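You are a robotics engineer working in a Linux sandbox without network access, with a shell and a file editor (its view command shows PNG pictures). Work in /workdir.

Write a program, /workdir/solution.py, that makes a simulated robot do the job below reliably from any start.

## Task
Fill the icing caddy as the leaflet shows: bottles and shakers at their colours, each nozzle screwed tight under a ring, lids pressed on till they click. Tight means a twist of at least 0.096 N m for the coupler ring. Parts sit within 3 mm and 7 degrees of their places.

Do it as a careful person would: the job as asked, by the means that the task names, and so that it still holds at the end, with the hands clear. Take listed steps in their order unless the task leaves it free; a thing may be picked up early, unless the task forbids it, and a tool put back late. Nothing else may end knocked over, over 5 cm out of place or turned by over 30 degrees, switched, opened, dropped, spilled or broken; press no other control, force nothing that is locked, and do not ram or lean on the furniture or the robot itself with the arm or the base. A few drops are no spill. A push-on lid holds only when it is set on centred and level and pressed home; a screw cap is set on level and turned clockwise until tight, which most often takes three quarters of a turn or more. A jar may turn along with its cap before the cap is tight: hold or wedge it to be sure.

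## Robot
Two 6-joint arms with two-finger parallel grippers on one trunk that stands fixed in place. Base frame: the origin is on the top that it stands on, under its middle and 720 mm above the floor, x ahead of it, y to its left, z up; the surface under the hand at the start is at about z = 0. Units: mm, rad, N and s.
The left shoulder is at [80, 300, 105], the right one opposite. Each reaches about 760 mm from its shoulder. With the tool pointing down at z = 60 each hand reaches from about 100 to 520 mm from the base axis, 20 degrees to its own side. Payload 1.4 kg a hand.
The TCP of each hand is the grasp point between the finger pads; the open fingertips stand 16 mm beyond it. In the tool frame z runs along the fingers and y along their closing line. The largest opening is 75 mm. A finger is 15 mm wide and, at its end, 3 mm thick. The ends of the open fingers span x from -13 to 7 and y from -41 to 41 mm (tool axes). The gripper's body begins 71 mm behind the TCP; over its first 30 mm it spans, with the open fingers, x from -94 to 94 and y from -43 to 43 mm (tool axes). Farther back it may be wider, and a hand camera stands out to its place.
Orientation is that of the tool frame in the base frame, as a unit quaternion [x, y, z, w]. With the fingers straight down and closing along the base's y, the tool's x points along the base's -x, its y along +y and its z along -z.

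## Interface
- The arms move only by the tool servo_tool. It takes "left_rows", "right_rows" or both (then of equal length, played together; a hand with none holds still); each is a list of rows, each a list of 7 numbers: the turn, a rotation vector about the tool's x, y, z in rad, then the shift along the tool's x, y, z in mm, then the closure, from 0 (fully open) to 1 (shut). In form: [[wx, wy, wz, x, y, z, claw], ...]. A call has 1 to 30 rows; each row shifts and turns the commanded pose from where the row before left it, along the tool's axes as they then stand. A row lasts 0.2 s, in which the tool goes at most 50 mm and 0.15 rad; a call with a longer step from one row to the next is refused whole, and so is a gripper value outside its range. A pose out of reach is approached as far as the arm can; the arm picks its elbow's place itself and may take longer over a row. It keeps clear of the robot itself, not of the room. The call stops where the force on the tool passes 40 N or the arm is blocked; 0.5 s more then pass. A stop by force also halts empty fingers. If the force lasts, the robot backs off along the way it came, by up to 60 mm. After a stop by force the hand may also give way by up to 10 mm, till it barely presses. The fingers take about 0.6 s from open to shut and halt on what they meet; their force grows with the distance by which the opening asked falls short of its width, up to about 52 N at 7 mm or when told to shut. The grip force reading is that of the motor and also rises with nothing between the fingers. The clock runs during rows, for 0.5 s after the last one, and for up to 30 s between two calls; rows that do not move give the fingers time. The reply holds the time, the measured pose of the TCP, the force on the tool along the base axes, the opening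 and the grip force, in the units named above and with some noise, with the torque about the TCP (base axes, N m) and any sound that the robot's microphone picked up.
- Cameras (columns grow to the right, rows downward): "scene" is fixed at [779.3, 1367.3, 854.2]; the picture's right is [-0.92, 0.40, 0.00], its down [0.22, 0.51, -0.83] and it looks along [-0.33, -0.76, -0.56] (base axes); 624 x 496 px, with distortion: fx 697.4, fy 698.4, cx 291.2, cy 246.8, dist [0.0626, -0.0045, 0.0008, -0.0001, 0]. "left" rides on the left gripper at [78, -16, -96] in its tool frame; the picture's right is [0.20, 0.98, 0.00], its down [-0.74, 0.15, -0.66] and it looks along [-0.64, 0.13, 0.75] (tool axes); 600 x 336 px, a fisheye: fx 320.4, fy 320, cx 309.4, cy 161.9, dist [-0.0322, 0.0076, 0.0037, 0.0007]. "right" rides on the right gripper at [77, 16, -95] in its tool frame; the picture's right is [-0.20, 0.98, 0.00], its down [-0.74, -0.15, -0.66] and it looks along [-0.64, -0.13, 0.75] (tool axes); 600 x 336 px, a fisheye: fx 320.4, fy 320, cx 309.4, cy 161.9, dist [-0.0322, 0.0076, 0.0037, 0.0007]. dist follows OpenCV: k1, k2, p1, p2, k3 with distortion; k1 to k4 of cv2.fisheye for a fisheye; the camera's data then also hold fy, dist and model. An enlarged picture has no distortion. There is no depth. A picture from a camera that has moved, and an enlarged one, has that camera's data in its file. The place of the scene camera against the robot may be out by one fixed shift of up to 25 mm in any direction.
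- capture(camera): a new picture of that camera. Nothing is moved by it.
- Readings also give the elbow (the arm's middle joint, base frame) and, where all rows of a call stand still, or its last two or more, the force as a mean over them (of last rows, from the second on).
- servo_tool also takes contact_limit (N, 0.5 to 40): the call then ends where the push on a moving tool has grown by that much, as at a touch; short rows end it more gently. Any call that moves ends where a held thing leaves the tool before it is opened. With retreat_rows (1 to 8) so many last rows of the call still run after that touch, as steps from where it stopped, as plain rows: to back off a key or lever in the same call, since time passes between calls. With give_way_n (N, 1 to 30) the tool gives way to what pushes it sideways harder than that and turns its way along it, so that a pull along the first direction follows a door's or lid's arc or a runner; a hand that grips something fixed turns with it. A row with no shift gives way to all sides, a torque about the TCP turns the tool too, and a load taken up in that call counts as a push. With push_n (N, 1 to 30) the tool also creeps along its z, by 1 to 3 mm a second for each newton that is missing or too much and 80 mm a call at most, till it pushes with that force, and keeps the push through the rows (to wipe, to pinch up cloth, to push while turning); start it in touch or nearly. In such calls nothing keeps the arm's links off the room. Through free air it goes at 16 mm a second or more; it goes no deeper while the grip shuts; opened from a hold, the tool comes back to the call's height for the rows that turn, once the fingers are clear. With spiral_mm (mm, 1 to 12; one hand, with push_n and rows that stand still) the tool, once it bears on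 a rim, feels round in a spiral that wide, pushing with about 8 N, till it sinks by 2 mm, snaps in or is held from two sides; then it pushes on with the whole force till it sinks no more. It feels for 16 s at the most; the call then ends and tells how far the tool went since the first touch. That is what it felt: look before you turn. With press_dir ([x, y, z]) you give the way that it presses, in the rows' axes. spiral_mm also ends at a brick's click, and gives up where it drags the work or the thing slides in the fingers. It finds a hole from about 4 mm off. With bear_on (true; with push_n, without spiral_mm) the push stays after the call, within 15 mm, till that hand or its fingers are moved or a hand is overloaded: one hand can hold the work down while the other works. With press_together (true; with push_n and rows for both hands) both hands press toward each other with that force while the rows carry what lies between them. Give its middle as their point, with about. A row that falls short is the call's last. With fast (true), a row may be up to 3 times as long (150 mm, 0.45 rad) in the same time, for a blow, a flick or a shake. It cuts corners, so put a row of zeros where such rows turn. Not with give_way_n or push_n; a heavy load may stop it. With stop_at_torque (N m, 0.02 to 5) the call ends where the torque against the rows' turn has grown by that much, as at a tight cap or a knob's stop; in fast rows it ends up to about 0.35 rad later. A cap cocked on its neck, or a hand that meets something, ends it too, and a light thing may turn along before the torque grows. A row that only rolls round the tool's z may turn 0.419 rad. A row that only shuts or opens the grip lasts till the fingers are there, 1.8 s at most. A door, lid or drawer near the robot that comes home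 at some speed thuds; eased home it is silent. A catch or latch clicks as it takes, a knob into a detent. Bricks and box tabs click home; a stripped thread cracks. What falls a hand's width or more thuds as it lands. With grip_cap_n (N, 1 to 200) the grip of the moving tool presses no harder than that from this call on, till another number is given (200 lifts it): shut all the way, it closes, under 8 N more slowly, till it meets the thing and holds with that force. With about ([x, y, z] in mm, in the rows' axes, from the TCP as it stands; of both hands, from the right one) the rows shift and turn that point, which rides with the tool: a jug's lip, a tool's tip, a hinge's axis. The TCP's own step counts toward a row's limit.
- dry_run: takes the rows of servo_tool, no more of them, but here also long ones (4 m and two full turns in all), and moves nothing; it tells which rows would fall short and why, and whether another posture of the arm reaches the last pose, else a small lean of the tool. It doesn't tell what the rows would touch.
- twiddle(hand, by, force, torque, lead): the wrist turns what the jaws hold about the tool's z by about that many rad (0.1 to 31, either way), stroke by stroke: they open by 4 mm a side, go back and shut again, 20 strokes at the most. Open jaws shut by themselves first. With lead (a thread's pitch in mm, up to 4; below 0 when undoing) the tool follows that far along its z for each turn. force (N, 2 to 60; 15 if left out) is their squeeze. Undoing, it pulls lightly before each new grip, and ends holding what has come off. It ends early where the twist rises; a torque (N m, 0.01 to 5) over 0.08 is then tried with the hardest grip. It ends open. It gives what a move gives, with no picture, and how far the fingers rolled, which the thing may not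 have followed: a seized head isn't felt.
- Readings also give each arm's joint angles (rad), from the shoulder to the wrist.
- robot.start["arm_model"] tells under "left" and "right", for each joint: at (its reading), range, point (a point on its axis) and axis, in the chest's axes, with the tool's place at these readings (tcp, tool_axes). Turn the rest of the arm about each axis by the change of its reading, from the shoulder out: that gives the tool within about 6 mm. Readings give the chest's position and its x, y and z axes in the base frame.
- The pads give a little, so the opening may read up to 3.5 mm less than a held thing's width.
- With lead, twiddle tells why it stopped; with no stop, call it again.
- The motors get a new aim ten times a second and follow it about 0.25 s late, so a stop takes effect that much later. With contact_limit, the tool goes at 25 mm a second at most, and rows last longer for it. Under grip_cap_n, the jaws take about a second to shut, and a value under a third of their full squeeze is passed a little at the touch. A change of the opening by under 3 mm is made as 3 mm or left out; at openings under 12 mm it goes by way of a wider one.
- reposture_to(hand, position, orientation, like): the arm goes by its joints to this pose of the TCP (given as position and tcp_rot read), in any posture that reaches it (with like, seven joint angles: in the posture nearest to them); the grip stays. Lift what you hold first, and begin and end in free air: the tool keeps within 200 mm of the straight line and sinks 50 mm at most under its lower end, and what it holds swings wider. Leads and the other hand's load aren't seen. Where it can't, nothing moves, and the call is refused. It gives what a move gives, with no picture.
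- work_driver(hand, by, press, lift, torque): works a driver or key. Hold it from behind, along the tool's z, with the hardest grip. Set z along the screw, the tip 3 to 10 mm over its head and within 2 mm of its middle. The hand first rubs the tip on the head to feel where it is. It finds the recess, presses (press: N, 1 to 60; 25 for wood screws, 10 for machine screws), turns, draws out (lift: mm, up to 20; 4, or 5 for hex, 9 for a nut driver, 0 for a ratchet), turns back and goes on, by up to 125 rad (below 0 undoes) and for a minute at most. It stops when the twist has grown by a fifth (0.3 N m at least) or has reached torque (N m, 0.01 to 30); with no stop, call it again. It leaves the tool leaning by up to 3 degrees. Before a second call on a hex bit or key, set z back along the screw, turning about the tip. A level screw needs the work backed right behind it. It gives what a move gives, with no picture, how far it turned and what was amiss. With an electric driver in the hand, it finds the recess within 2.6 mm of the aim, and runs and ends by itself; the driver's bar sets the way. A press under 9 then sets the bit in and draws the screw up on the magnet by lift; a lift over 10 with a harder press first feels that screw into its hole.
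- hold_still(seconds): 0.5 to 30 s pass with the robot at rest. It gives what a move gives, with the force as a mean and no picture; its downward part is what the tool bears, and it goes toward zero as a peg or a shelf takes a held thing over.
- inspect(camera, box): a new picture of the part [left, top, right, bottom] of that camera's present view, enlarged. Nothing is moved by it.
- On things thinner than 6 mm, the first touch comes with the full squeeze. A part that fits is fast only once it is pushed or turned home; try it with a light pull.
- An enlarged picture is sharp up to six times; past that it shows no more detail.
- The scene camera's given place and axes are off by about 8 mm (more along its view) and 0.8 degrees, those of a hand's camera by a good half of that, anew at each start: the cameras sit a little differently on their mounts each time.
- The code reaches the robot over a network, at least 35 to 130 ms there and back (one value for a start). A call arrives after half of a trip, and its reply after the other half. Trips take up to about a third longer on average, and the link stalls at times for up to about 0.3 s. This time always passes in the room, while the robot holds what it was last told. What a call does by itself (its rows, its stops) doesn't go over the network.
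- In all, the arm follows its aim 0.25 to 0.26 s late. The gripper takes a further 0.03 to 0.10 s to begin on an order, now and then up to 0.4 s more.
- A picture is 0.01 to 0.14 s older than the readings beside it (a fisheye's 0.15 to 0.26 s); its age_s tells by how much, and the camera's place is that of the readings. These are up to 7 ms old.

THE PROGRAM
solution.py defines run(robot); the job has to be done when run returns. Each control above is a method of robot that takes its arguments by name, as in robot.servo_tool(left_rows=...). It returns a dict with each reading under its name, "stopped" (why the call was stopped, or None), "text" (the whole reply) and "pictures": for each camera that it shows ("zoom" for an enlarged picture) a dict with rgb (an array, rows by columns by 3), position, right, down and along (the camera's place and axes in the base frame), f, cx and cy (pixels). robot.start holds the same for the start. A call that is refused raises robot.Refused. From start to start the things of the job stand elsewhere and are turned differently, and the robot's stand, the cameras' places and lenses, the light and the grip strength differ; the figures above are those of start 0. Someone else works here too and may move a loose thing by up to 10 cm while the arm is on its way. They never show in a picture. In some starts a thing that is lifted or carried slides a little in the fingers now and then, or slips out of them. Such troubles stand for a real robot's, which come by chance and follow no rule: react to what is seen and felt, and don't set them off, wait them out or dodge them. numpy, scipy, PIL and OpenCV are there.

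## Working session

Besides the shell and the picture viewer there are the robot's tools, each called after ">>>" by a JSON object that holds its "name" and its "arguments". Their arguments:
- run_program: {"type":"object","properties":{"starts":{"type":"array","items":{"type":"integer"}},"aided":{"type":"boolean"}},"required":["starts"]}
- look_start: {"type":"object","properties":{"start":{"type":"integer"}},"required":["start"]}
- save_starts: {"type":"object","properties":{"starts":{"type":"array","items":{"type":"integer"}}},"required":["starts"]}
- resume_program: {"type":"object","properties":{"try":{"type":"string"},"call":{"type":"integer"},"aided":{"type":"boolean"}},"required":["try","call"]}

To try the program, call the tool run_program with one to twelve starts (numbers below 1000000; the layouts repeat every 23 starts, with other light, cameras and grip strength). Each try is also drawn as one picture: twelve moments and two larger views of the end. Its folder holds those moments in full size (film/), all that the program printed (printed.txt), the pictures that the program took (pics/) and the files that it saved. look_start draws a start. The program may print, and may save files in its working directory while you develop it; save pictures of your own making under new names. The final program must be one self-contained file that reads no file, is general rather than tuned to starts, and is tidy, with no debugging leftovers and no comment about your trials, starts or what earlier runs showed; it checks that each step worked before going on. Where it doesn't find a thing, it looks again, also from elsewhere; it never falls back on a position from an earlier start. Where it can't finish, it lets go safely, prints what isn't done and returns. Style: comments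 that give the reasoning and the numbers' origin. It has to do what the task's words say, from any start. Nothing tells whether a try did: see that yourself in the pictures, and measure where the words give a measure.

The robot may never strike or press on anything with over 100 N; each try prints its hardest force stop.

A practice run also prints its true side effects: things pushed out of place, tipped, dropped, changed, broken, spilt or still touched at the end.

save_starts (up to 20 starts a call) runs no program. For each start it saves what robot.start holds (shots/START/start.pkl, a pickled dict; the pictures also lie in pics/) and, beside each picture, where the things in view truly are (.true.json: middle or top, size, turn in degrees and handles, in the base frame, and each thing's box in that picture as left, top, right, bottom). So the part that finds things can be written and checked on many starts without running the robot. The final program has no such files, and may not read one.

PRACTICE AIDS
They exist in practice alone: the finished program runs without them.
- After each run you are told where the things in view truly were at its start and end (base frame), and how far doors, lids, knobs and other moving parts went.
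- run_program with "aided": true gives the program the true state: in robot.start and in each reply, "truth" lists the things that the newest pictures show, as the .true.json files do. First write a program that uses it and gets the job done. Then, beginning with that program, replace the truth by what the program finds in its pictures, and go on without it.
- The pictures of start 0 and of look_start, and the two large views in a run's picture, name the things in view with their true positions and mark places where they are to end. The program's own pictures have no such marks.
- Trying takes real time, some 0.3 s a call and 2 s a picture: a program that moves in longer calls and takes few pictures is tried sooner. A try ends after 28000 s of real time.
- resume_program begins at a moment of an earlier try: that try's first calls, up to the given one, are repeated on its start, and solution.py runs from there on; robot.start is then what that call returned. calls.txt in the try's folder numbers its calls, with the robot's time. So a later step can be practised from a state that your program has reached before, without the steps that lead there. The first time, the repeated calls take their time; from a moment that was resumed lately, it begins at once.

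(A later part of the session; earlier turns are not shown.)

```bash
cd /workdir && cat src/h_job.py
```

```text
# ---------------------------------------------------------------------------------------------
# The job
# ---------------------------------------------------------------------------------------------
class Place:
    """Where a part is set on: at a point of the caddy, or of the part in the first of the places
    that it needs filled.

    entry is how far above that seat the part could catch on a rim, clear how far above it the
    part passes over everything there, and sink how much farther it is screwed or pressed down.
    """

    def __init__(self, name, kind, needs, at, entry, clear=0.0, sink=0.0, label=None):
        self.name, self.kind, self.needs, self.at = name, kind, needs, at
        self.entry, self.clear, self.sink, self.label = entry, max(entry, clear), sink, label
        self.part, self.done, self.attempts = None, False, 0

    def support(self, world):
        return self.needs[0].part if self.needs else world.caddy

    def seat(self, world):
        return world.pose(self.support(world)) @ pose(p=self.at)

    def stack(self, world):
        """The things that show where the place is, from the bottom up. The caddy lies too far
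        under a bottle's neck to be in a close picture of it."""
        return [world.caddy] * (self.kind not in (NOZZLES, RINGS)) + [p.part for p in self.needs]

    def surroundings(self, world):
        """Points round the place, enough for a picture to show the stack."""
        middle = apply(self.seat(world), UP * self.entry)
        if self.kind in (NOZZLES, RINGS):
            return circle(25, middle, 8)[0]
        return circle(45, np.r_[middle[:2], MAT.height + CADDY.height], 8)[0]

    def filled(self):
        """Whether the part is where it is to end, by the task's 3 mm and 7 degrees."""
        return norm(self.part.local[:3, 3] - self.at + UP * self.sink) < 3 and lean(self.part.local) < 7 * DEG


def leaflet():
    """The places, step by step as the leaflet has them. The heights follow from the parts'
    shapes; those at which a ring meets its thread and a lid its catch were measured."""
    depth = CADDY.height - CADDY.floor
    bottles = [Place(f"{colour} bottle", BOTTLES, [], at - UP * depth, depth, label=i)
               for i, (colour, at) in enumerate(zip(("pink", "blue", "green", "orange"), CADDY.squares))]
    shakers = [Place(f"{colour} shaker", SHAKERS, [], at - UP * depth, depth, label=i)
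               for i, (colour, at) in enumerate(zip(("red", "purple", "brown"), CADDY.rounds), 4)]
    nozzles = [Place(f"nozzle of the {b.name}", NOZZLES, [b], UP * 78, 8) for b in bottles]
    rings = [Place(f"ring of the {b.name}", RINGS, [b, nozzle], UP * 75.5, 8, clear=34.5, sink=7)
             for b, nozzle in zip(bottles, nozzles)]
    lids = [Place(f"lid of the {s.name}", LIDS, [s], UP * 45.5, 6.5, sink=1) for s in shakers]
    return [bottles, nozzles, rings, shakers, lids]


class Hand:
    """What the hand does with a part."""

    SQUEEZE = 25  # N: holds any part well, and is half of what the fingers can do
    TWIST = 0.15  # N m: the 0.096 asked for, and a margin for the friction in the reading
    RING_GRIP = 32  # N: the pads slip on a ring at about 0.008 N m for each newton
    THREAD = 2.3  # mm a turn: a ring sinks by 7 mm in three turns

    def __init__(self, eyes, planner):
        self.eyes, self.planner, self.pilot = eyes, planner, eyes.pilot
        self.world, self.arm = eyes.world, eyes.world.arm
        self.band = None  # by which the last part was taken

    def find_again(self, thing, *others, also=()):
        """Look at a part that the hand has come to; someone may have moved it meanwhile."""
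        if all(self.eyes.look(*others, thing, also=also)[-1] is False for _ in range(2)):
            if not thing.parent:
                self.world.lose(thing)
            raise Trouble(f"a {thing.kind.name} is no longer where it was")

    def line_up(self, thing, wanted, depth, *others, also=()):
        """Check that the fingertips stand at a part as wanted() has it, and mend that. The pads
        are 12 mm wide, so 2 mm aside do no harm; depth is how much too low they may be. A part
        that stands can well be gripped a little higher."""
        world, tips = self.world, UP * Gripper.TIP
        height = 3 if lean(world.pose(thing)) < 0.7 else 1.5
        for patience in (1, 1, 1.3, 1.7):
            world.loosen(thing, spread(0, 0, 0.5, 0.7))
            self.find_again(thing, *others, also=also)
            miss = apply(world.pose(world.hand), tips) - apply(wanted(), tips)
            log("pickmiss", step_between(wanted(), world.pose(world.hand)))
            if norm(miss[:2]) < 2.2 * patience and -depth < miss[2] / patience < height:
                return
            self.pilot.settle(wanted(), 5)
        raise Trouble(f"the fingers cannot be brought to a {thing.kind.name}")

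    def approach(self, thing, tool, opening, rise):
        """Come down on a part from so high above, to a tool pose planned for where it was seen."""
        world, pilot, planned = self.world, self.pilot, self.world.pose(thing)

        def wanted():
            T = world.pose(thing)
            if thing.kind is not BOTTLES:  # a round part's spin means nothing
                T = pose(turn_onto(planned[:3, 2], T[:3, 2]) @ planned[:3, :3], T[:3, 3])
            return T @ inverse(planned) @ tool

        pilot.travel(pilot.reach(shifted(tool, UP * rise)), opening)
        if not thing.parent:
            world.loosen(thing, spread(0, 2, 2, 0))
        self.find_again(thing)
        pilot.straight(shifted(wanted(), UP * (rise - 12)), 0.3)
        pilot.straight(wanted(), 0.2)
        self.line_up(thing, wanted, 1.5)

    def pick(self, thing, band, tool):
        world, arm = self.world, self.arm
        self.band = band
        self.approach(thing, tool, band.opening, self.rise_over(thing, tool))
        arm.grip(1.0, grip_cap_n=self.SQUEEZE)
        log("grip", arm.reply)
        if abs(arm.opening - band.width) > 5:
            self.let_go()
            world.lose(thing)
            raise Trouble(f"the fingers missed a {thing.kind.name}")
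        # The pads centre the part between them and turn it square to them.
        held = world.relative(thing, world.hand)[0]
        pad = apply(inverse(held), UP * (Gripper.TIP - 5))[2] * UP
        R = turn_onto(held[:3, 2], unit(held[:3, 2] * [1, 0, 1])) @ held[:3, :3]
        if len(band.tools[0]) == 4:
            R = R @ about(2, wrap(bearing(R[1]), np.pi / 2))
        world.put(thing, pose(R, apply(held, pad) * [1, 0, 1] - R @ pad),
                  np.diag(np.square([0.6 * DEG, 2 * DEG, 1 * DEG, 1.2, 0.3, 1.0])), world.hand)
        world.held = thing
        self.pilot.rise(20, 0.25)
        self.check_hold()

    def check_hold(self, *others, also=()):
        """See how the part sits in the fingers; it may have slid along the pads, pivoted or spun.
        Tells what the same picture shows of the other things."""
        thing = self.world.held
        for slid in (0.3, 4):
            spun = in_axes(spread(spin=3 * slid), thing.local[:3, :3])
            self.world.loosen(thing, spun + np.diag(np.square([0, slid * 2 * DEG, 0, slid, 0, slid])))
            held, *seen = self.eyes.look(thing, *others, also=also)
            if held:
                return seen
        raise Trouble(f"the {thing.kind.name} is not to be seen in the fingers")

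    def open(self):
        self.arm.grip(1 - self.band.opening / Arm.OPEN)

    def let_go(self):
        """Ease the push, and open."""
        self.arm.push(UP * 0)
        self.world.held = None
        self.open()

    def rise_over(self, thing, tool):
        """How far a tool has to rise for its fingertips to be well clear of a part."""
        top = apply(self.world.pose(thing), thing.shape.skin)[:, 2].max()
        return max(top + 15 - apply(tool, UP * Gripper.TIP)[2], 28)

    def set_down(self, T):
        """Set the held part down on the mat, in a pose like T."""
        world, pilot, thing = self.world, self.pilot, self.world.held
        T = self.planner.delivery(thing, T, self.band, 0)
        pilot.travel(pilot.reach(shifted(T, UP * 22) @ inverse(thing.local)))
        with contextlib.suppress(Trouble):
            self.check_hold()
        pilot.straight(shifted(T, UP * 6) @ inverse(thing.local), 0.2)
        pilot.straight(shifted(T, UP * -2.5) @ inverse(thing.local), 0.1, learn=False)
        T, rise = world.pose(thing), self.rise_over(thing, world.pose(world.hand))
        log("down", T)
        world.put(thing, *world.resting(thing.kind, righted(T) if lean(T) < 0.7 else T, 4))
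        self.let_go()
        pilot.rise(rise)
        if self.eyes.look(thing) != [True]:
            world.lose(thing)

    def put_aside(self, *planned):
        """Set the held part down as planned, else wherever that can be done, if need be just as
        it is held."""
        thing = self.world.held
        poses = [T for T, _ in self.planner.halts(thing)]
        for T in [*planned, *poses] + [self.planner.as_held(thing, T) for T in poses[::len(poses) // 3]]:
            if self.world.held:
                with contextlib.suppress(Trouble):
                    self.set_down(T)
        if self.world.held:
            raise Trouble(f"the {thing.kind.name} cannot be put down")

    def insert(self, place):
        """Bring the held part over its place, and lower it in; gives its spin there. Chamfers
        and the soft arm forgive about 2 mm; the last look has to show it well within that."""
        world, pilot, thing, aim = self.world, self.pilot, self.world.held, np.zeros(3)

        def tool(height):
            return shifted(place.seat(world), aim + UP * height) @ spin @ inverse(thing.local)

        def miss():
            return step_between(place.seat(world) @ spin, world.pose(thing))

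        def look(*needed):
            """One thing of the stack shows where the place is; none that is needed may be gone."""
            world.loosen(place.support(world), spread(0.2 * bool(place.needs), 0.1, 0.2, 0))
            stack = place.stack(world)
            seen = dict(zip(stack, self.check_hold(*stack, also=[place.surroundings(world)])))
            if not any(seen.values()) or any(seen[need.part] is False for need in needed):
                raise Trouble(f"the place of the {place.name} is not as it should be")

        for attempt in range(3):
            spin = inverse(place.seat(world)) @ self.planner.delivery(
                thing, place.seat(world), self.band, place.entry + 3)
            pilot.travel(pilot.reach(tool(place.clear + 16)))
            look(*place.needs)
            if place.clear > place.entry:
                pilot.straight(tool(place.clear + 3), 0.2)
                pilot.straight(tool(place.entry + 14), 0.15)
            for _ in range(4):
                pilot.settle(tool(place.entry + 5), 5)
                look()
                log("hover", miss())
                if norm(miss()[3:5] - aim[:2]) < 1.3:
                    break
            if place.kind is LIDS:  # it has to keep level under the push
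                self.arm.grip(1.0, grip_cap_n=200)
            pilot.straight(tool(-4), 0.08, learn=False)
            self.check_hold()
            log("pushed", miss(), self.arm.reply)
            if miss()[5] < 3.2:
                return spin
            # The side that caught is raised. A cap has to go toward it, a peg away from it.
            raised = np.cross(UP, miss()[:3])
            aim += unit(raised) * min(norm(raised) / (3 * DEG), 1) * (1.5 if place.needs else -1.5)
            if attempt:  # it may be the hand that meets something, so it is turned next time
                self.planner.failed.append(tool(0))
            pilot.rise(place.clear + 16 - miss()[5], 0.2)
            self.check_hold()
        raise Trouble(f"the {place.name} does not go in")

    def press(self, clicks):
        """Press down harder and harder till there is a click more than so many. The task gives
        30 N at most; the joints' friction takes a few."""
        for force in (14, 19, 23, 27, 33):
            if self.arm.clicks == clicks:
                self.arm.push(-UP * force)
                log("reply", self.arm.reply)
        return self.arm.clicks > clicks

    def screw(self, place):
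        """Turn a ring that is on its thread, stroke by stroke, till the twist is there twice
        running. The robot's own twiddle opens the jaws too wide for the nozzles next to it."""
        world, pilot, ring, stops, turned = self.world, self.pilot, place.part, 0, 0.0
        grasp = self.band.tools[0, 0]

        def tool(turn):
            """The hand straight over the ring, turned so far clockwise."""
            return pose(world.pose(ring.parent)[:3, :3] @ about(2, -turn), world.pose(ring)[:3, 3]) @ grasp

        def turn_now():
            """The hand's present turn, counted as the stroke's are."""
            turn = bearing(grasp[:3, 0]) - bearing(world.relative(world.hand, ring.parent)[0][:3, 0])
            expected = first + pilot.here()[5] - pilot.reach(tool(first))[5]
            return expected + wrap(turn - expected)

        def arc(start, end):
            return np.linspace(start, end, int(abs(end - start) / 0.15) + 2)[1:]

        while stops < 2 and turned < 2 * place.sink / self.THREAD * 2 * np.pi:
            first, last = self.planner.stroke(ring, tool)
            pilot.straight(tool(turn_now()), 0.2)
            pilot.along([tool(turn) for turn in arc(turn_now(), first)], 0.9)
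            self.line_up(ring, lambda: tool(first), 2.5, ring.parent, also=[place.surroundings(world)])
            log("ring", ring.local[:3, 3], first, last - first)
            self.arm.grip(1.0, grip_cap_n=self.RING_GRIP)
            if ring.local[2, 3] > place.at[2] - 1:  # the thread takes only under a push
                self.arm.push(-UP * 10)
                self.arm.push(UP * 0)
            start = turn_now()
            pilot.along([shifted(tool(turn), -UP * (turn - start) / (2 * np.pi) * self.THREAD)
                         for turn in arc(start, last)], 0.8, learn=False, stop_at_torque=self.TWIST)
            reply, rolled = self.arm.reply, turn_now() - start
            turned += max(rolled, 0.5)
            log("reply", reply)
            log("rolled", rolled, turned)
            self.open()
            sunk = min(rolled / (2 * np.pi) * self.THREAD, ring.local[2, 3] - place.at[2] + place.sink)
            world.put(ring, shifted(ring.local, -UP * sunk), spread(1, 1, 0.5, 1), ring.parent)
            world.loosen(ring.parent, spread(0.7, 1, 0.4, 0))
            stops = (stops * (rolled < 0.4) + 1) * bool(reply["stopped"])
        return stops == 2

    def fit(self, place):
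        """Put the held part in its place and make it fast."""
        world, thing, clicks = self.world, self.world.held, self.arm.clicks
        spin = self.insert(place)
        fast = place.kind is not LIDS or self.press(clicks)
        world.put(thing, pose(p=place.at) @ spin, spread(1.5, 2, 0.8, 1.5), place.support(world))
        place.part = thing
        self.let_go()
        self.leave(place, self.screw(place) if place.kind is RINGS else fast)

    def fasten(self, place):
        """Come back to a ring that is not tight, or press a lid on with the shut fingertips."""
        thing, clicks, self.band = place.part, self.arm.clicks, place.kind.bands[0]
        _, tools, costs = self.planner.grasps(thing, self.world.pose(thing), held=True)[0]
        tool = tools[costs.argmin()]
        if place.kind is RINGS:
            self.approach(thing, tool, self.band.opening, 50)
            self.leave(place, self.screw(place))
        else:
            top = apply(self.world.pose(thing), UP * (LID.height + 2))
            self.approach(thing, shifted(tool, top - apply(tool, UP * Gripper.TIP)), 0, 25)
            self.leave(place, self.press(clicks))

    def leave(self, place, fast):
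        """Rise from a part that was put in its place, and see how it sits."""
        world, thing = self.world, place.part
        self.pilot.rise(self.rise_over(thing, world.pose(world.hand)) + place.clear - place.entry)
        seen = self.eyes.look(*place.stack(world), thing, also=[place.surroundings(world)])
        log("placed", seen, step_between(pose(p=place.at - UP * place.sink), thing.local))
        if not seen[-1]:
            world.loosen(thing, spread(4, 0, 1.5, 3))
        if not (seen[-1] and place.filled() or self.eyes.confirm(thing)):
            world.lose(thing)
            raise Trouble(f"the {place.name} did not stay in its place")
        place.done = fast and place.filled()
        if not place.filled() and place.kind is not RINGS:  # it will be taken and set in again
            world.put(thing, world.pose(thing), spread(2, 2, 2, 2))
            place.part = None
        if not place.done:
            raise Trouble(f"the {place.name} does not sit right")


class Job:
    ATTEMPTS = 8  # moves for one place; a part that lies badly takes three without any mishap

    def __init__(self, robot):
        scene = robot.start["pictures"]["scene"]
        eye, along = np.array(scene["position"]), np.array(scene["along"])
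        middle = eye - along * eye[2] / along[2]  # the scene camera is aimed at the work
        self.arm = Arm(robot, "left" if middle[1] > 0 else "right")
        self.world = World(self.arm, robot.start)
        self.room = Room(self.world, robot.start)
        self.pilot = Pilot(self.world, self.room)
        self.eyes, self.planner = Eyes(robot, self.pilot), Planner(self.pilot)
        self.hand = Hand(self.eyes, self.planner)
        self.steps = leaflet()
        self.places = sum(self.steps, [])

    def lookouts(self):
        """Points of the table all round the arm, those ahead of the robot first."""
        base = self.arm.chain.base * [1, 1, 0]
        return [base + 340 * heading(b * DEG) for b in (-25, 0, -55, 30, 60, -85)]

    def begin(self):
        self.arm.follow(([[self.arm.q[0], -0.15, 1.5, 1.4, 0, 0]], 1))  # straight up and back
        self.eyes.look_at_fingers()
        self.eyes.find_caddy(self.lookouts())
        self.room.unknown = 110
        self.eyes.search(KINDS)
        self.room.unknown = 0

    def open_places(self):
        """The places that can be worked on, of the earliest step that has any."""
        for place in self.places:
            if place.part not in self.world.things or not place.part.parent:
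                place.part, place.done = None, False
        for step in self.steps:
            places = [place for place in step if not place.done and place.attempts < self.ATTEMPTS
                      and all(need.done for need in place.needs)]
            if places:
                return places
        return []

    def pairs(self, places):
        """The loose parts that could go to these places, each with its place."""
        parts = self.world.loose(places[0].kind)
        if places[0].label is None:
            return [(part, places[0]) for part in parts]
        empty = [place for place in self.places if place.kind is places[0].kind and not place.part]
        apart = [norm(part.colour - self.eyes.labels[place.label]) for part in parts for place in empty]
        log("colours", np.round(apart, 2).tolist())
        matches = zip(*linear_sum_assignment(np.reshape(apart, (len(parts), len(empty))) ** 2))
        return [(parts[i], empty[j]) for i, j in matches if empty[j] in places]

    def choose(self, pairs):
        """The easiest next move for one of these parts; None if there is none. Near the robot's
        own body a grasp with 5 mm to spare is sought first."""
        plans = []
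        for halting, most, margins in ((False, 2 * Planner.HALT, [5]), (True, np.inf, [5, 0])):
            plans += [(*plan, *pair) for pair in pairs for plan in self.planner.plans(*pair, halting)]
            plans.sort(key=lambda plan: plan[0])
            for margin, (cost, *plan) in itertools.product(margins, plans[:50]):
                band, tool, _, part, _ = plan
                if cost < most and all(self.pilot.allowed(shifted(tool, UP * rise), band.opening, margin)
                                       for rise in (0, self.hand.rise_over(part, tool))):
                    log("plan", cost, plan)
                    return plan
        return None

    def advance(self, places):
        """Move one part on: into its place, to where it can be taken better, or fast."""
        world, kind = self.world, places[0].kind
        for place in places:
            if place.part:
                place.attempts += 2
                return self.hand.fasten(place)
        if world.lost is not None or not self.pairs(places):
            near, world.lost = world.lost, None
            self.eyes.search([kind], near)
        pairs = self.pairs(places)
        in_the_way = [(other, place) for part, place in pairs for other in world.loose()
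                      if other.kind is not kind and norm(world.middle(other) - world.middle(part)) < 120]
        plan = self.choose(pairs) or self.choose(in_the_way)
        if not plan:
            for place in places:
                place.attempts += self.ATTEMPTS / 2
            for part in world.loose(kind):  # they may be wrongly seen, so they are sought anew
                world.lose(part)
            raise Trouble(f"no {kind.name} is to be found within reach")
        band, tool, halt, part, place = plan
        place.attempts += 1
        self.planner.failed.append(tool)
        self.hand.pick(part, band, tool)
        self.planner.failed.pop()
        if halt is None:
            self.hand.fit(place)
        else:
            self.hand.put_aside(halt)

    def get_clear(self):
        """Rise from whatever the hand is at, and put down what it holds."""
        with contextlib.suppress(Trouble):
            if not self.world.held and self.hand.band and 10 < self.arm.opening < self.hand.band.width + 3:
                self.hand.let_go()
            self.pilot.rise(45)
        if self.world.held:
            self.hand.put_aside()

    def check_caddy(self):
        """See that the caddy is where it was, and all that was put in is still there."""
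        world, eyes, caddy = self.world, self.eyes, self.world.caddy
        world.loosen(caddy, spread(0, 1.5, 4, 0))
        self.pilot.lookout(caddy.local[:3, 3], 380)
        view = View(eyes.picture(apply(caddy.local, CADDY.border[0]), 0.08))
        if not eyes.refit(view, caddy):
            eyes.find_caddy([caddy.local[:3, 3], *self.lookouts()])
            view = View(eyes.picture(apply(caddy.local, CADDY.border[0]), 0.08))
        parts = [place.part for place in self.places if place.part in world.things]
        for part in [part for part in parts if eyes.refit(view, part, 0.3) is False]:
            if part in world.things and not eyes.confirm(part):
                print(f"a {part.kind.name} has left its place")
                world.lose(part)

    def work(self):
        """Go on while there is a place to work on. After any trouble, and at the end, the
        caddy is looked over."""
        while places := self.open_places():
            log("checkpoint")
            try:
                self.advance(places)
                if not self.open_places():
                    self.check_caddy()
            except Exception as trouble:  # a refused call or a failed fit is got over likewise
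                print(trouble)
                log("TROUBLE", trouble)
                self.get_clear()
                self.check_caddy()

    def finish(self):
        """Leave the hand empty, high and clear of everything."""
        if self.world.held:  # it could not be carried off, so it is lowered till it rests
            self.pilot.straight(self.planner.as_held(self.world.held, self.world.pose(self.world.held))
                                @ inverse(self.world.held.local), 0.1, learn=False, contact_limit=12)
            self.hand.let_go()
            self.pilot.rise(60)
        if self.world.caddy:
            self.pilot.lookout(self.world.caddy.local[:3, 3], 380)
```

View /workdir/v/a.png

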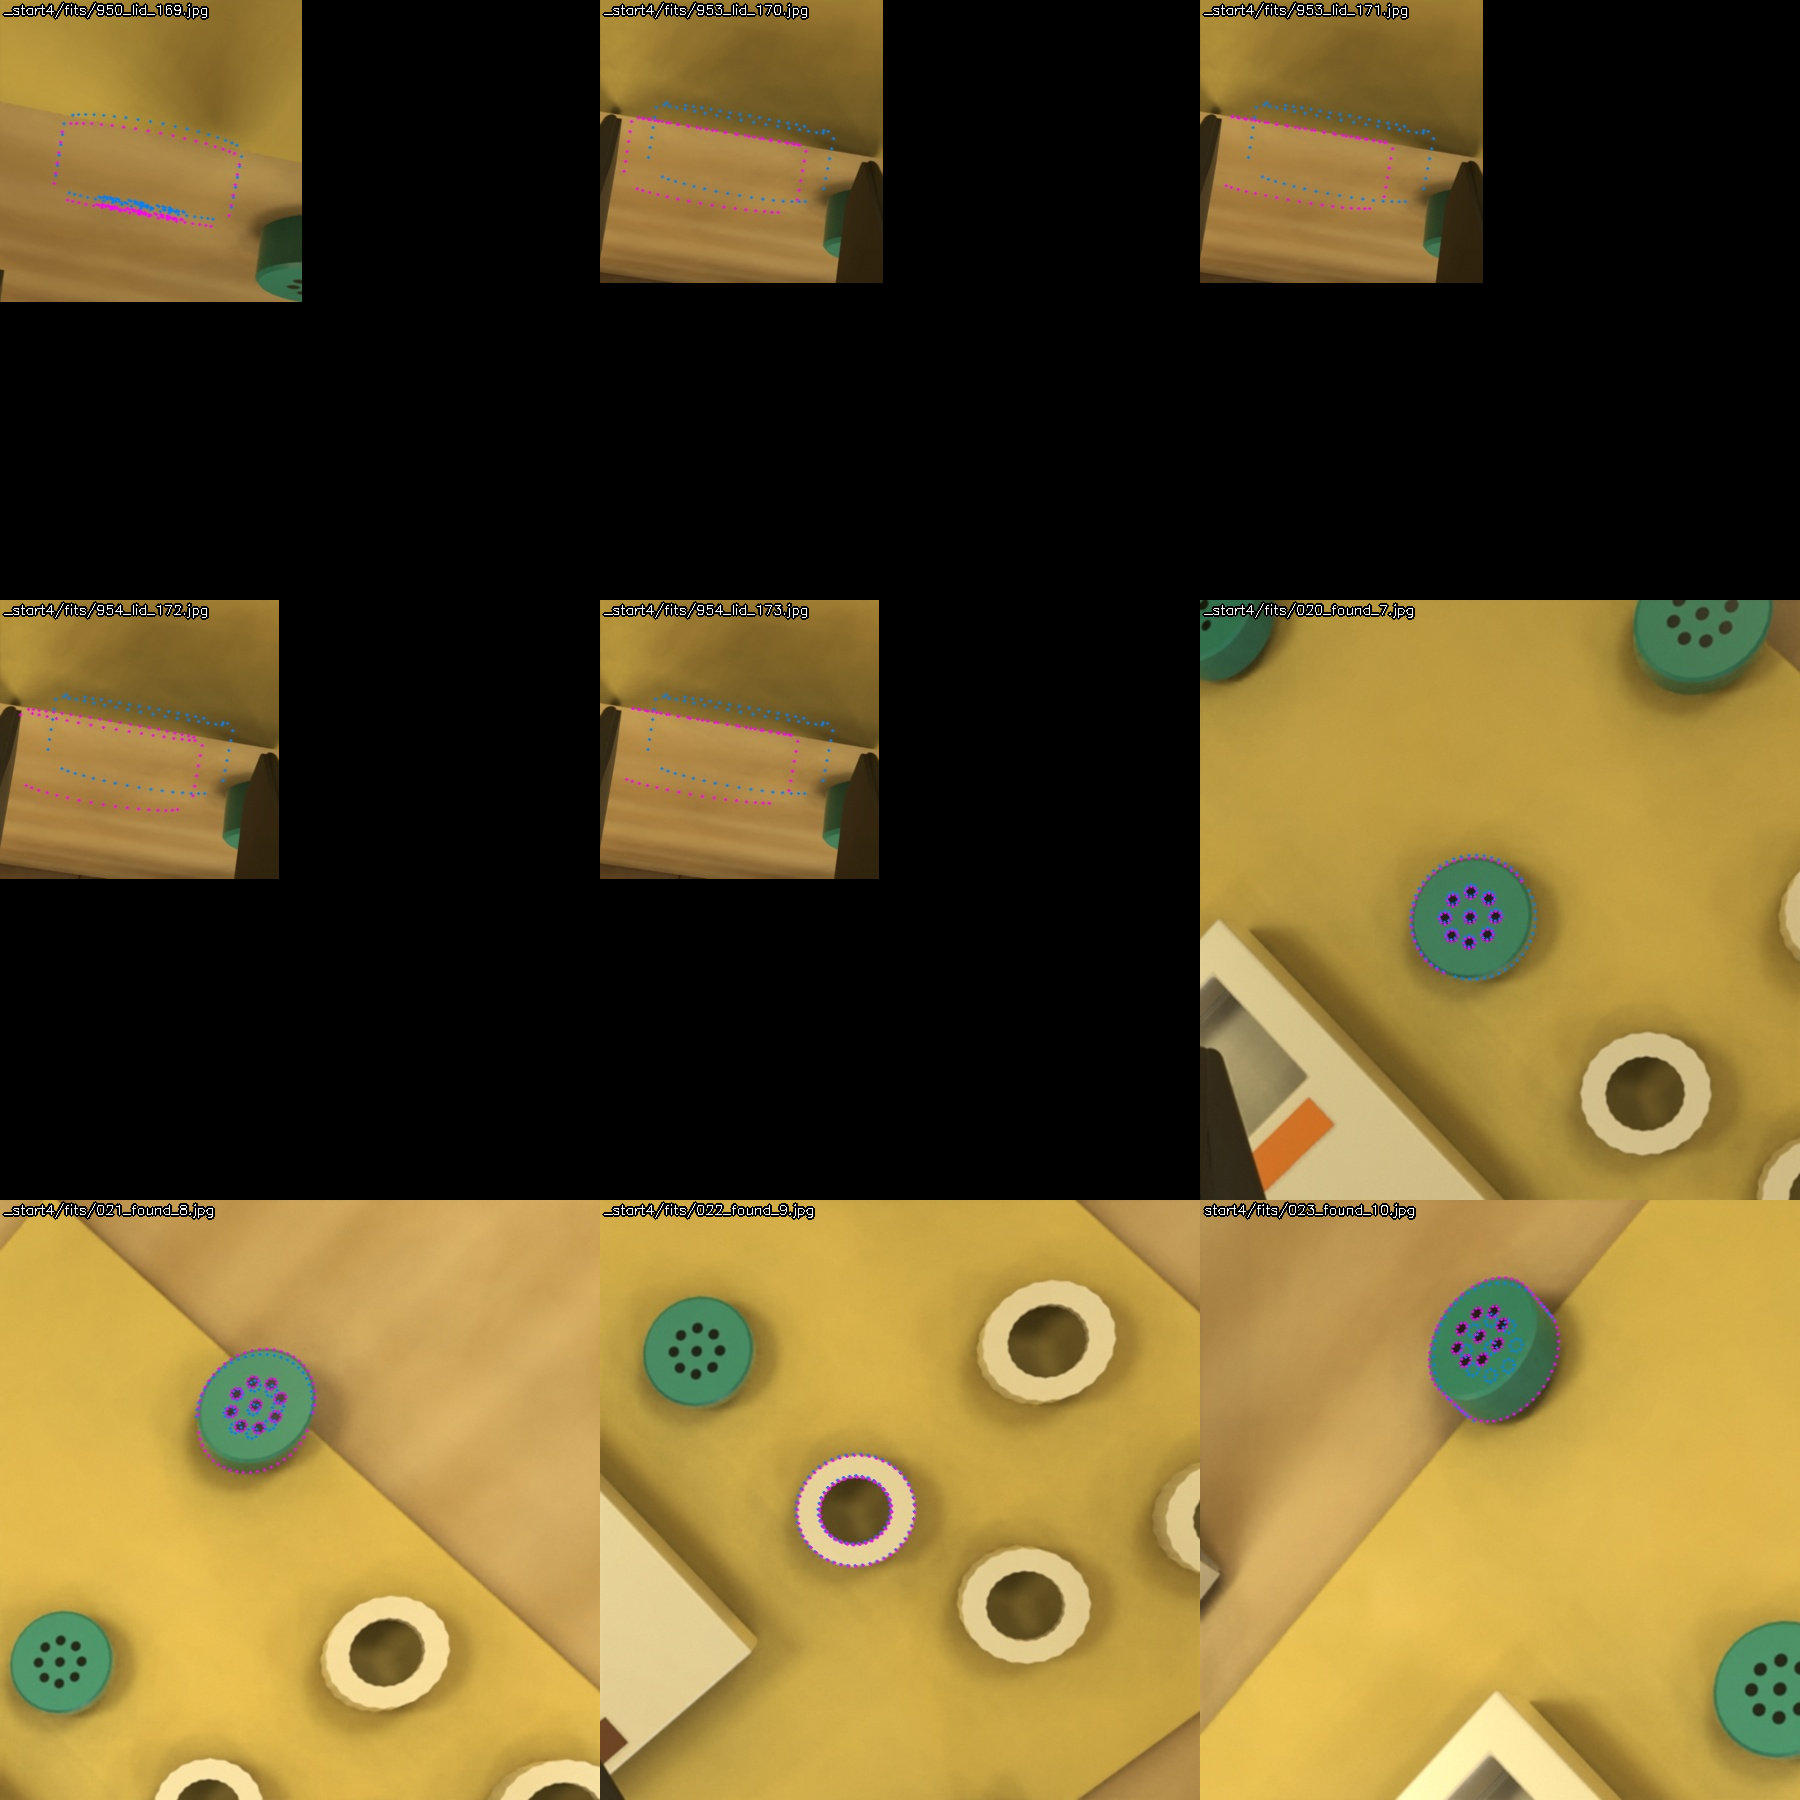

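```bash
cd /workdir && cat src/e_world.py src/ee_room.py
```

```text
# ---------------------------------------------------------------------------------------------
# What is where: one Kalman filter for the arm's errors, the camera's mount and all the things
# ---------------------------------------------------------------------------------------------
class Thing:
    """Something with a pose in its parent's frame (the base frame if it has none)."""

    def __init__(self, shape, index):
        self.shape, self.index = shape, index
        self.parent, self.local = None, np.eye(4)
        self.kind = self.colour = None


class World:
    """The tool truly lies some degrees off its reading. That is put down to the joints: each has
    an offset, bends under its load, has play, and a slack that changes as the arm moves on.
    The first 24 states are these and the next two the whole arm's tilt; then come six for each
    thing, as a step of its pose."""

    # Expected values and spreads in degrees (per N m for the bending), from views of the caddy.
    EXPECTED = np.r_[[0] * 6, [0, 0.05, 0.15, 0.8, 1.5, 0], [0.17, 0.04, 0, 0.24, 0.22, 0.37],
                     [0] * 6, 0, -0.5] * DEG
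    SPREADS = np.r_[[0.5, 1.5, 1.5, 2.5, 2.5, 2.5], [0, 0.1, 0.15, 0.6, 0.8, 0],
                    [0.06, 0.05, 0.05, 0.1, 0.1, 0.15], [0.12, 0.14, 0.16, 0.22, 0.2, 0.25], 0.3, 0.9] * DEG

    def __init__(self, arm, start):
        self.arm, self.chain, self.things = arm, Chain(arm.side), []
        self.errors, self.P = self.EXPECTED.copy(), np.diag(self.SPREADS ** 2)
        arm.on_move = self.moved
        self.hand = Thing(Gripper(arm.opening), None)
        model = start["arm_model"][arm.side]
        U, _, Vt = np.linalg.svd(np.transpose(model["tool_axes"]))
        tool = pose(U @ Vt, model["tcp"] + UP * self.chain.base)
        self.given_mount = inverse(tool) @ camera_pose(start["pictures"][arm.side])
        # The task's figures for how a hand's camera sits on its mount.
        self.camera = self.add(None, self.given_mount, spread(0.35, 0.35, 4.5, 4.5), self.hand)
        self.things.clear()
        self.caddy = self.mat = self.held = None
        self.lost = None  # where a part was last known that has gone missing
        self.correct(np.zeros(len(self.P)))

    def add(self, shape, local, covariance, parent=None):
        taken = [t.index.start for t in self.things]
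        start = next(i for i in itertools.count(32 if shape else 26, 6) if i not in taken)
        self.P = np.pad(self.P, (0, max(start + 6 - len(self.P), 0)))
        thing = Thing(shape, slice(start, start + 6))
        self.things.append(thing)
        self.put(thing, local, covariance, parent)
        return thing

    def put(self, thing, local, covariance, parent=None):
        """Forget what was known of a thing's pose, and give it this one."""
        thing.parent, thing.local = parent, local
        self.P[thing.index] = self.P[:, thing.index] = 0
        self.P[thing.index, thing.index] = covariance

    def lose(self, thing):
        """Strike a part off, with all that sits on it, and note where to seek it."""
        for child in [t for t in self.things if t.parent is thing]:
            self.lose(child)
        self.lost = self.middle(thing) * [1, 1, 0]
        self.things.remove(thing)
        if thing is self.held:
            self.held = None

    def loosen(self, thing, covariance):
        self.P[thing.index, thing.index] += covariance

    def all(self, kind):
        return [t for t in self.things if t.kind is kind]

    def loose(self, kind=None):
        return [t for t in self.things if t.kind and not t.parent and kind in (None, t.kind)]

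    def resting(self, kind, T, across):
        """A pose set down on what lies under it, with its spread. On the mat's edge it may lean."""
        under = apply(inverse(self.mat.local) @ T, kind.shape.skin)
        outside = box_distance(under[:, :2], MAT.half[:2])[under[:, 2] < under[:, 2].min() + 7]
        edge = outside.min() < across and outside.max() > -across
        floor = MAT.height * (0.5 if edge else outside.min() < 0)
        tilt = 9 if edge else 0.3 if lean(T) < 0.7 else 1
        return shifted(T, UP * (floor - under[:, 2].min())), spread(tilt, 10, across, 2 if edge else 0.3)

    def moved(self, travel, play_taken_up):
        """The slack is a new one after about half a radian of travel, or where play changes sides."""
        keep = np.exp(-travel / 0.5 - 0.1 * play_taken_up)
        self.errors[18:24] *= keep
        self.P[18:24] *= keep[:, None]
        self.P[:, 18:24] *= keep
        self.P[18:24, 18:24] += np.diag((1 - keep ** 2) * self.SPREADS[18:24] ** 2)

    def error_terms(self, q, play):
        return np.hstack([np.eye(6), np.diag(self.chain.load(q)), -np.diag(play), np.eye(6)])

    def true_joints(self, q, play=None):
        return q + self.error_terms(q, self.arm.play if play is None else play) @ self.errors[:24]

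    def read_joints(self, true, play=None):
        """The readings at which the joints truly have these angles."""
        return 2 * true - self.true_joints(true, play)

    def usual_error(self):
        """The joints' errors in a usual working posture."""
        q = np.array([0, 0.5, 1.3, 1.3, 0, 0])
        return self.true_joints(q, 0 * q) - q

    def pose(self, thing):
        if thing is self.hand:
            return self.chain.tool(self.true_joints(self.arm.q))
        return self.pose(thing.parent) @ thing.local if thing.parent else thing.local

    def middle(self, thing):
        return apply(self.pose(thing), UP * thing.shape.height / 2)

    def sensitivity(self, thing):
        """The step of a thing's pose in the base frame for a change of each state."""
        J = np.zeros((6, len(self.P)))
        if thing is self.hand:
            q = self.arm.q
            J[:, :24] = self.chain.motion(self.true_joints(q)) @ self.error_terms(q, self.arm.play)
            axes = np.eye(3)[:2]
            J[:, 24:26] = np.c_[axes, np.cross(axes, self.pose(thing)[:3, 3] - self.chain.base)].T
            return J
        R = np.eye(3)
        if thing.parent:
            R, J = self.pose(thing.parent)[:3, :3], self.sensitivity(thing.parent)
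            J[3:] += np.cross(J[:3].T, R @ thing.local[:3, 3]).T
        J[:, thing.index] += np.kron(np.eye(2), R)
        return J

    def relative(self, thing, to):
        """A thing's pose in another's frame, and how it depends on the states."""
        A, B, JA, JB = self.pose(to), self.pose(thing), self.sensitivity(to), self.sensitivity(thing)
        JA[3:] += np.cross(JA[:3].T, B[:3, 3] - A[:3, 3]).T
        return inverse(A) @ B, np.kron(np.eye(2), A[:3, :3].T) @ (JB - JA)

    def correct(self, change):
        self.errors += change[:26]
        self.chain.tilt = rotation([*self.errors[24:], 0])
        for thing in self.things + [self.camera]:
            thing.local = stepped(thing.local, change[thing.index])

    def update(self, thing, to, guess, information, pull):
        """Take in a measurement of a relative pose, given in information form about a guess."""
        done = np.zeros(len(self.P))
        for _ in range(2):
            T, J = self.relative(thing, to)
            gain = self.P @ J.T @ np.linalg.inv(np.eye(6) + information @ J @ self.P @ J.T)
            change = gain @ (pull - information @ (step_between(guess, T) - J @ done))
            self.correct(change - done)
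            done = change
        self.P -= gain @ information @ J @ self.P
        self.P = (self.P + self.P.T) / 2

    def cover(self, but):
        """A test of which points in the camera's frame lie behind things other than these."""
        camera = self.pose(self.camera)
        self.hand.shape.opening = self.arm.opening
        others = [(t.shape, inverse(camera) @ self.pose(t))
                  for t in self.things + [self.hand] if t not in but]

        def hidden(points):
            length, rays, covered = norm(points), unit(points), np.zeros(len(points), bool)
            for shape, T in others:
                middle, size = apply(T, UP * shape.height / 2), shape.size
                along = rays @ middle
                near = (middle @ middle - along ** 2 < (size + 2) ** 2) & (along - size < length - 2)
                if near.any():
                    end = np.minimum(along + size, length - 2)[near, None]
                    at = end - (end - along[near, None] + size) * np.linspace(0, 1, 26) ** 1.5
                    gap = shape.distance(apply(inverse(T), rays[near, None] * at[..., None]))
                    # A margin for the other's own edge, but none where the two things touch.
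                    covered[near] |= (gap < np.minimum(0.2 * (length[near, None] - at) - 0.8, 1.5)).any(1)
            return covered
        return hidden

    def fit(self, view, thing, tries=3):
        guess, J = self.relative(thing, self.camera)
        return Fit(view, thing.shape, guess, J @ self.P @ J.T + self.noise(thing, guess),
                   self.cover([thing]), tries)

    @staticmethod
    def noise(thing, T):
        """What no fit gets below: a shape's size is known to some 0.1 mm, and so its distance."""
        size = thing.shape.radius
        middle = apply(T, UP * thing.shape.height / 2)
        floor = spread(0.06 + 6 / size, 0.06 + 6 / size, 0.15, norm(middle) * (0.001 + 0.08 / size))
        if thing.shape is MAT:  # its edges are soft, and only a part of them is in any one view
            floor = spread(1, 0.5, 3, 8)
        return in_axes(floor, turn_onto(UP, unit(middle)))

    def accept(self, thing, fit):
        soften = np.linalg.inv(np.eye(6) + fit.information @ self.noise(thing, fit.guess))
        self.update(thing, self.camera, fit.guess, soften @ fit.information, soften @ fit.pull)
# ---------------------------------------------------------------------------------------------
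# Keeping clear: distances from the arm to all else, and routes. Joint angles are true ones here.
# ---------------------------------------------------------------------------------------------
class Room:
    LIFTS = np.array([0, 12, 25, 40, 57, 76, 98, 122, 150, 180, 215])
    SIDES = np.array([-120, -90, -60, -30, 0, 30, 60])

    def __init__(self, world, start):
        self.world, self.chain = world, world.chain
        self.unknown = 180.0  # below this height something may stand unseen
        side = "right" if world.arm.side == "left" else "left"
        idle, base = Chain(side), self.chain.base
        *joints, tool = idle.links(idle.joints(tool_pose(start, side)))
        joints += [tool[:3, 3]]
        # Rods as their ends and radius: the mast with its foot, this arm's column, the idle arm.
        self.rods = [(UP * -40, UP * 25, 47), (UP * 25, UP * 70, 38), (UP * 70, np.array([-165, 0, 600]), 22),
                     (base - UP * 105, base, 36), (base - UP * 10, base, 52)]
        self.rods += [(a, b, 100) for a, b in zip(joints, joints[1:])]

    def free(self, points, but=()):
        """The distance from points to the nearest part or the caddy."""
        world = self.world
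        return np.min([t.shape.distance(apply(inverse(world.pose(t)), points)) for t in world.things
                       if t not in but and t is not world.mat], 0)

    def gaps(self, q, balls, but=()):
        """For each posture, the least gap to the table or mat, and to everything else.

        The balls ride with the tool. The farther one is from the TCP, the less sure its place.
        """
        world = self.world
        shoulder, elbow, pitch, yaw, T = self.chain.links(q)
        motor = np.cross(unit(yaw - pitch), about(2, q[:, 0])[..., 1])  # the yaw motor stands out
        links = [(elbow + pitch) / 2, (elbow + 3 * pitch) / 4, pitch, yaw, yaw + 62 * motor]
        hand = apply(T, balls[:, :3])
        points = np.concatenate([hand, np.stack(links, 1)], 1)
        radii = np.r_[balls[:, 3] + 0.04 * np.maximum(norm(balls[:, :3]) - 40, 0), 40, 40, 55, 45, 42]
        below, beside = points[..., 2] - self.unknown, np.full(points.shape[:2], 200.0)
        if world.mat:
            on_mat = apply(inverse(world.mat.local), points)
            # The mat is taken as 8 mm larger all round, as its edges are not known any better.
            below = np.minimum(below, box_distance(on_mat - UP * MAT.half, MAT.half + [8, 8, 0]))
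            # The leaflet stands from 20 mm behind the mat, 270 high and leaning back by 28 degrees.
            leaflet = (on_mat - [0, MAT.half[1] + 12, 0]) @ [0, -np.cos(25 * DEG), np.sin(25 * DEG)]
            beside = np.maximum(leaflet, on_mat[..., 2] - 290)
        solids = [(t.shape, world.pose(t)) for t in world.things
                  if t not in but and t is not world.mat and t is not world.held]
        for shape, at in solids + [(PLATE, pose(p=self.chain.base * [1, 1, 0]))]:
            near = norm(points - apply(at, UP * shape.height / 2)) < shape.size + radii + 40
            beside[near] = np.minimum(beside[near], shape.distance(apply(inverse(at), points[near])))
        for a, b, radius in self.rods:
            near = segment_distance(T[:, :3, 3], a, b) < radius + 300
            beside[near] = np.minimum(beside[near], segment_distance(points[near], a, b) - radius)
        own = segment_distance(hand, shoulder[:, None], elbow[:, None]) - 30 - balls[:, 3]
        return (below - radii).min(1), np.minimum((beside - radii).min(1), own.min(1))

    def cramp(self, q):
        """How far the hand is inside the space that the robot keeps free round the arm's column,
        the upper arm and the trunk. These three distances match dry_run to about 15 mm."""
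        shoulder, elbow, *_, T = self.chain.links(q)
        foot = self.chain.base * [1, 1, 0]
        back, lens, body = np.moveaxis(apply(T, [[-44, 0, -40], [80, 0, -130], [0, 0, -70]]), -2, 0)
        return np.max([135 - segment_distance(back, foot, self.chain.base),
                       60 - segment_distance(lens, shoulder, elbow),
                       126 - segment_distance(body, 0 * foot, foot)], 0)

    def route(self, start, goal, balls, headroom):
        """A path between two postures and its least gap. It is the straight one, with the wrist
        lifted and moved in or out where that keeps it clear and some headroom over the table."""
        probes = apply(self.chain.tool(np.linspace(start, goal, 9)), [[0, 0, 30], [90, 0, -100]])
        count = int(norm(np.diff(probes, axis=0)).sum(0).max() / 24) + 3
        straight = np.linspace(start, goal, count)[:, None, None]
        grid = self.chain.raised(straight, self.LIFTS[:, None], self.SIDES)
        able = self.chain.leeway(grid) > min(self.chain.leeway(straight).min() - 0.01, 0.02)
        below, beside = np.full((2,) + able.shape, -50.0)
        below[able], beside[able] = self.gaps(grid[able], balls)
        gap = np.minimum(below, beside)
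        cost = (1 + self.LIFTS[:, None] / 100 + np.abs(self.SIDES) / 100
                + np.maximum(headroom - below, 0) / 10 + np.exp(np.minimum(22 - gap, 50) / 3))
        cost[able] += np.exp(np.minimum(self.cramp(grid[able]) + 10, 40) / 6)
        first, last = ((i, 0, list(self.SIDES).index(0)) for i in (0, count - 1))
        total = np.full(cost.shape, np.inf)
        for _ in range(count + 2 * len(self.LIFTS) + len(self.SIDES)):
            total = cost + minimum_filter(total, 3)
            total[last] = 0
        cells = [first]
        while cells[-1] != last:
            corner = np.maximum(np.array(cells[-1]) - 1, 0)
            around = total[tuple(slice(a, b + 2) for a, b in zip(corner, cells[-1]))]
            cells.append(tuple(corner + np.unravel_index(around.argmin(), around.shape)))
        cells = tuple(np.transpose(cells))
        path = gaussian_filter1d(grid[cells], 0.8, axis=0, mode="nearest")
        return np.vstack([path[1:-1], goal]), gap[cells][1:].min()
```

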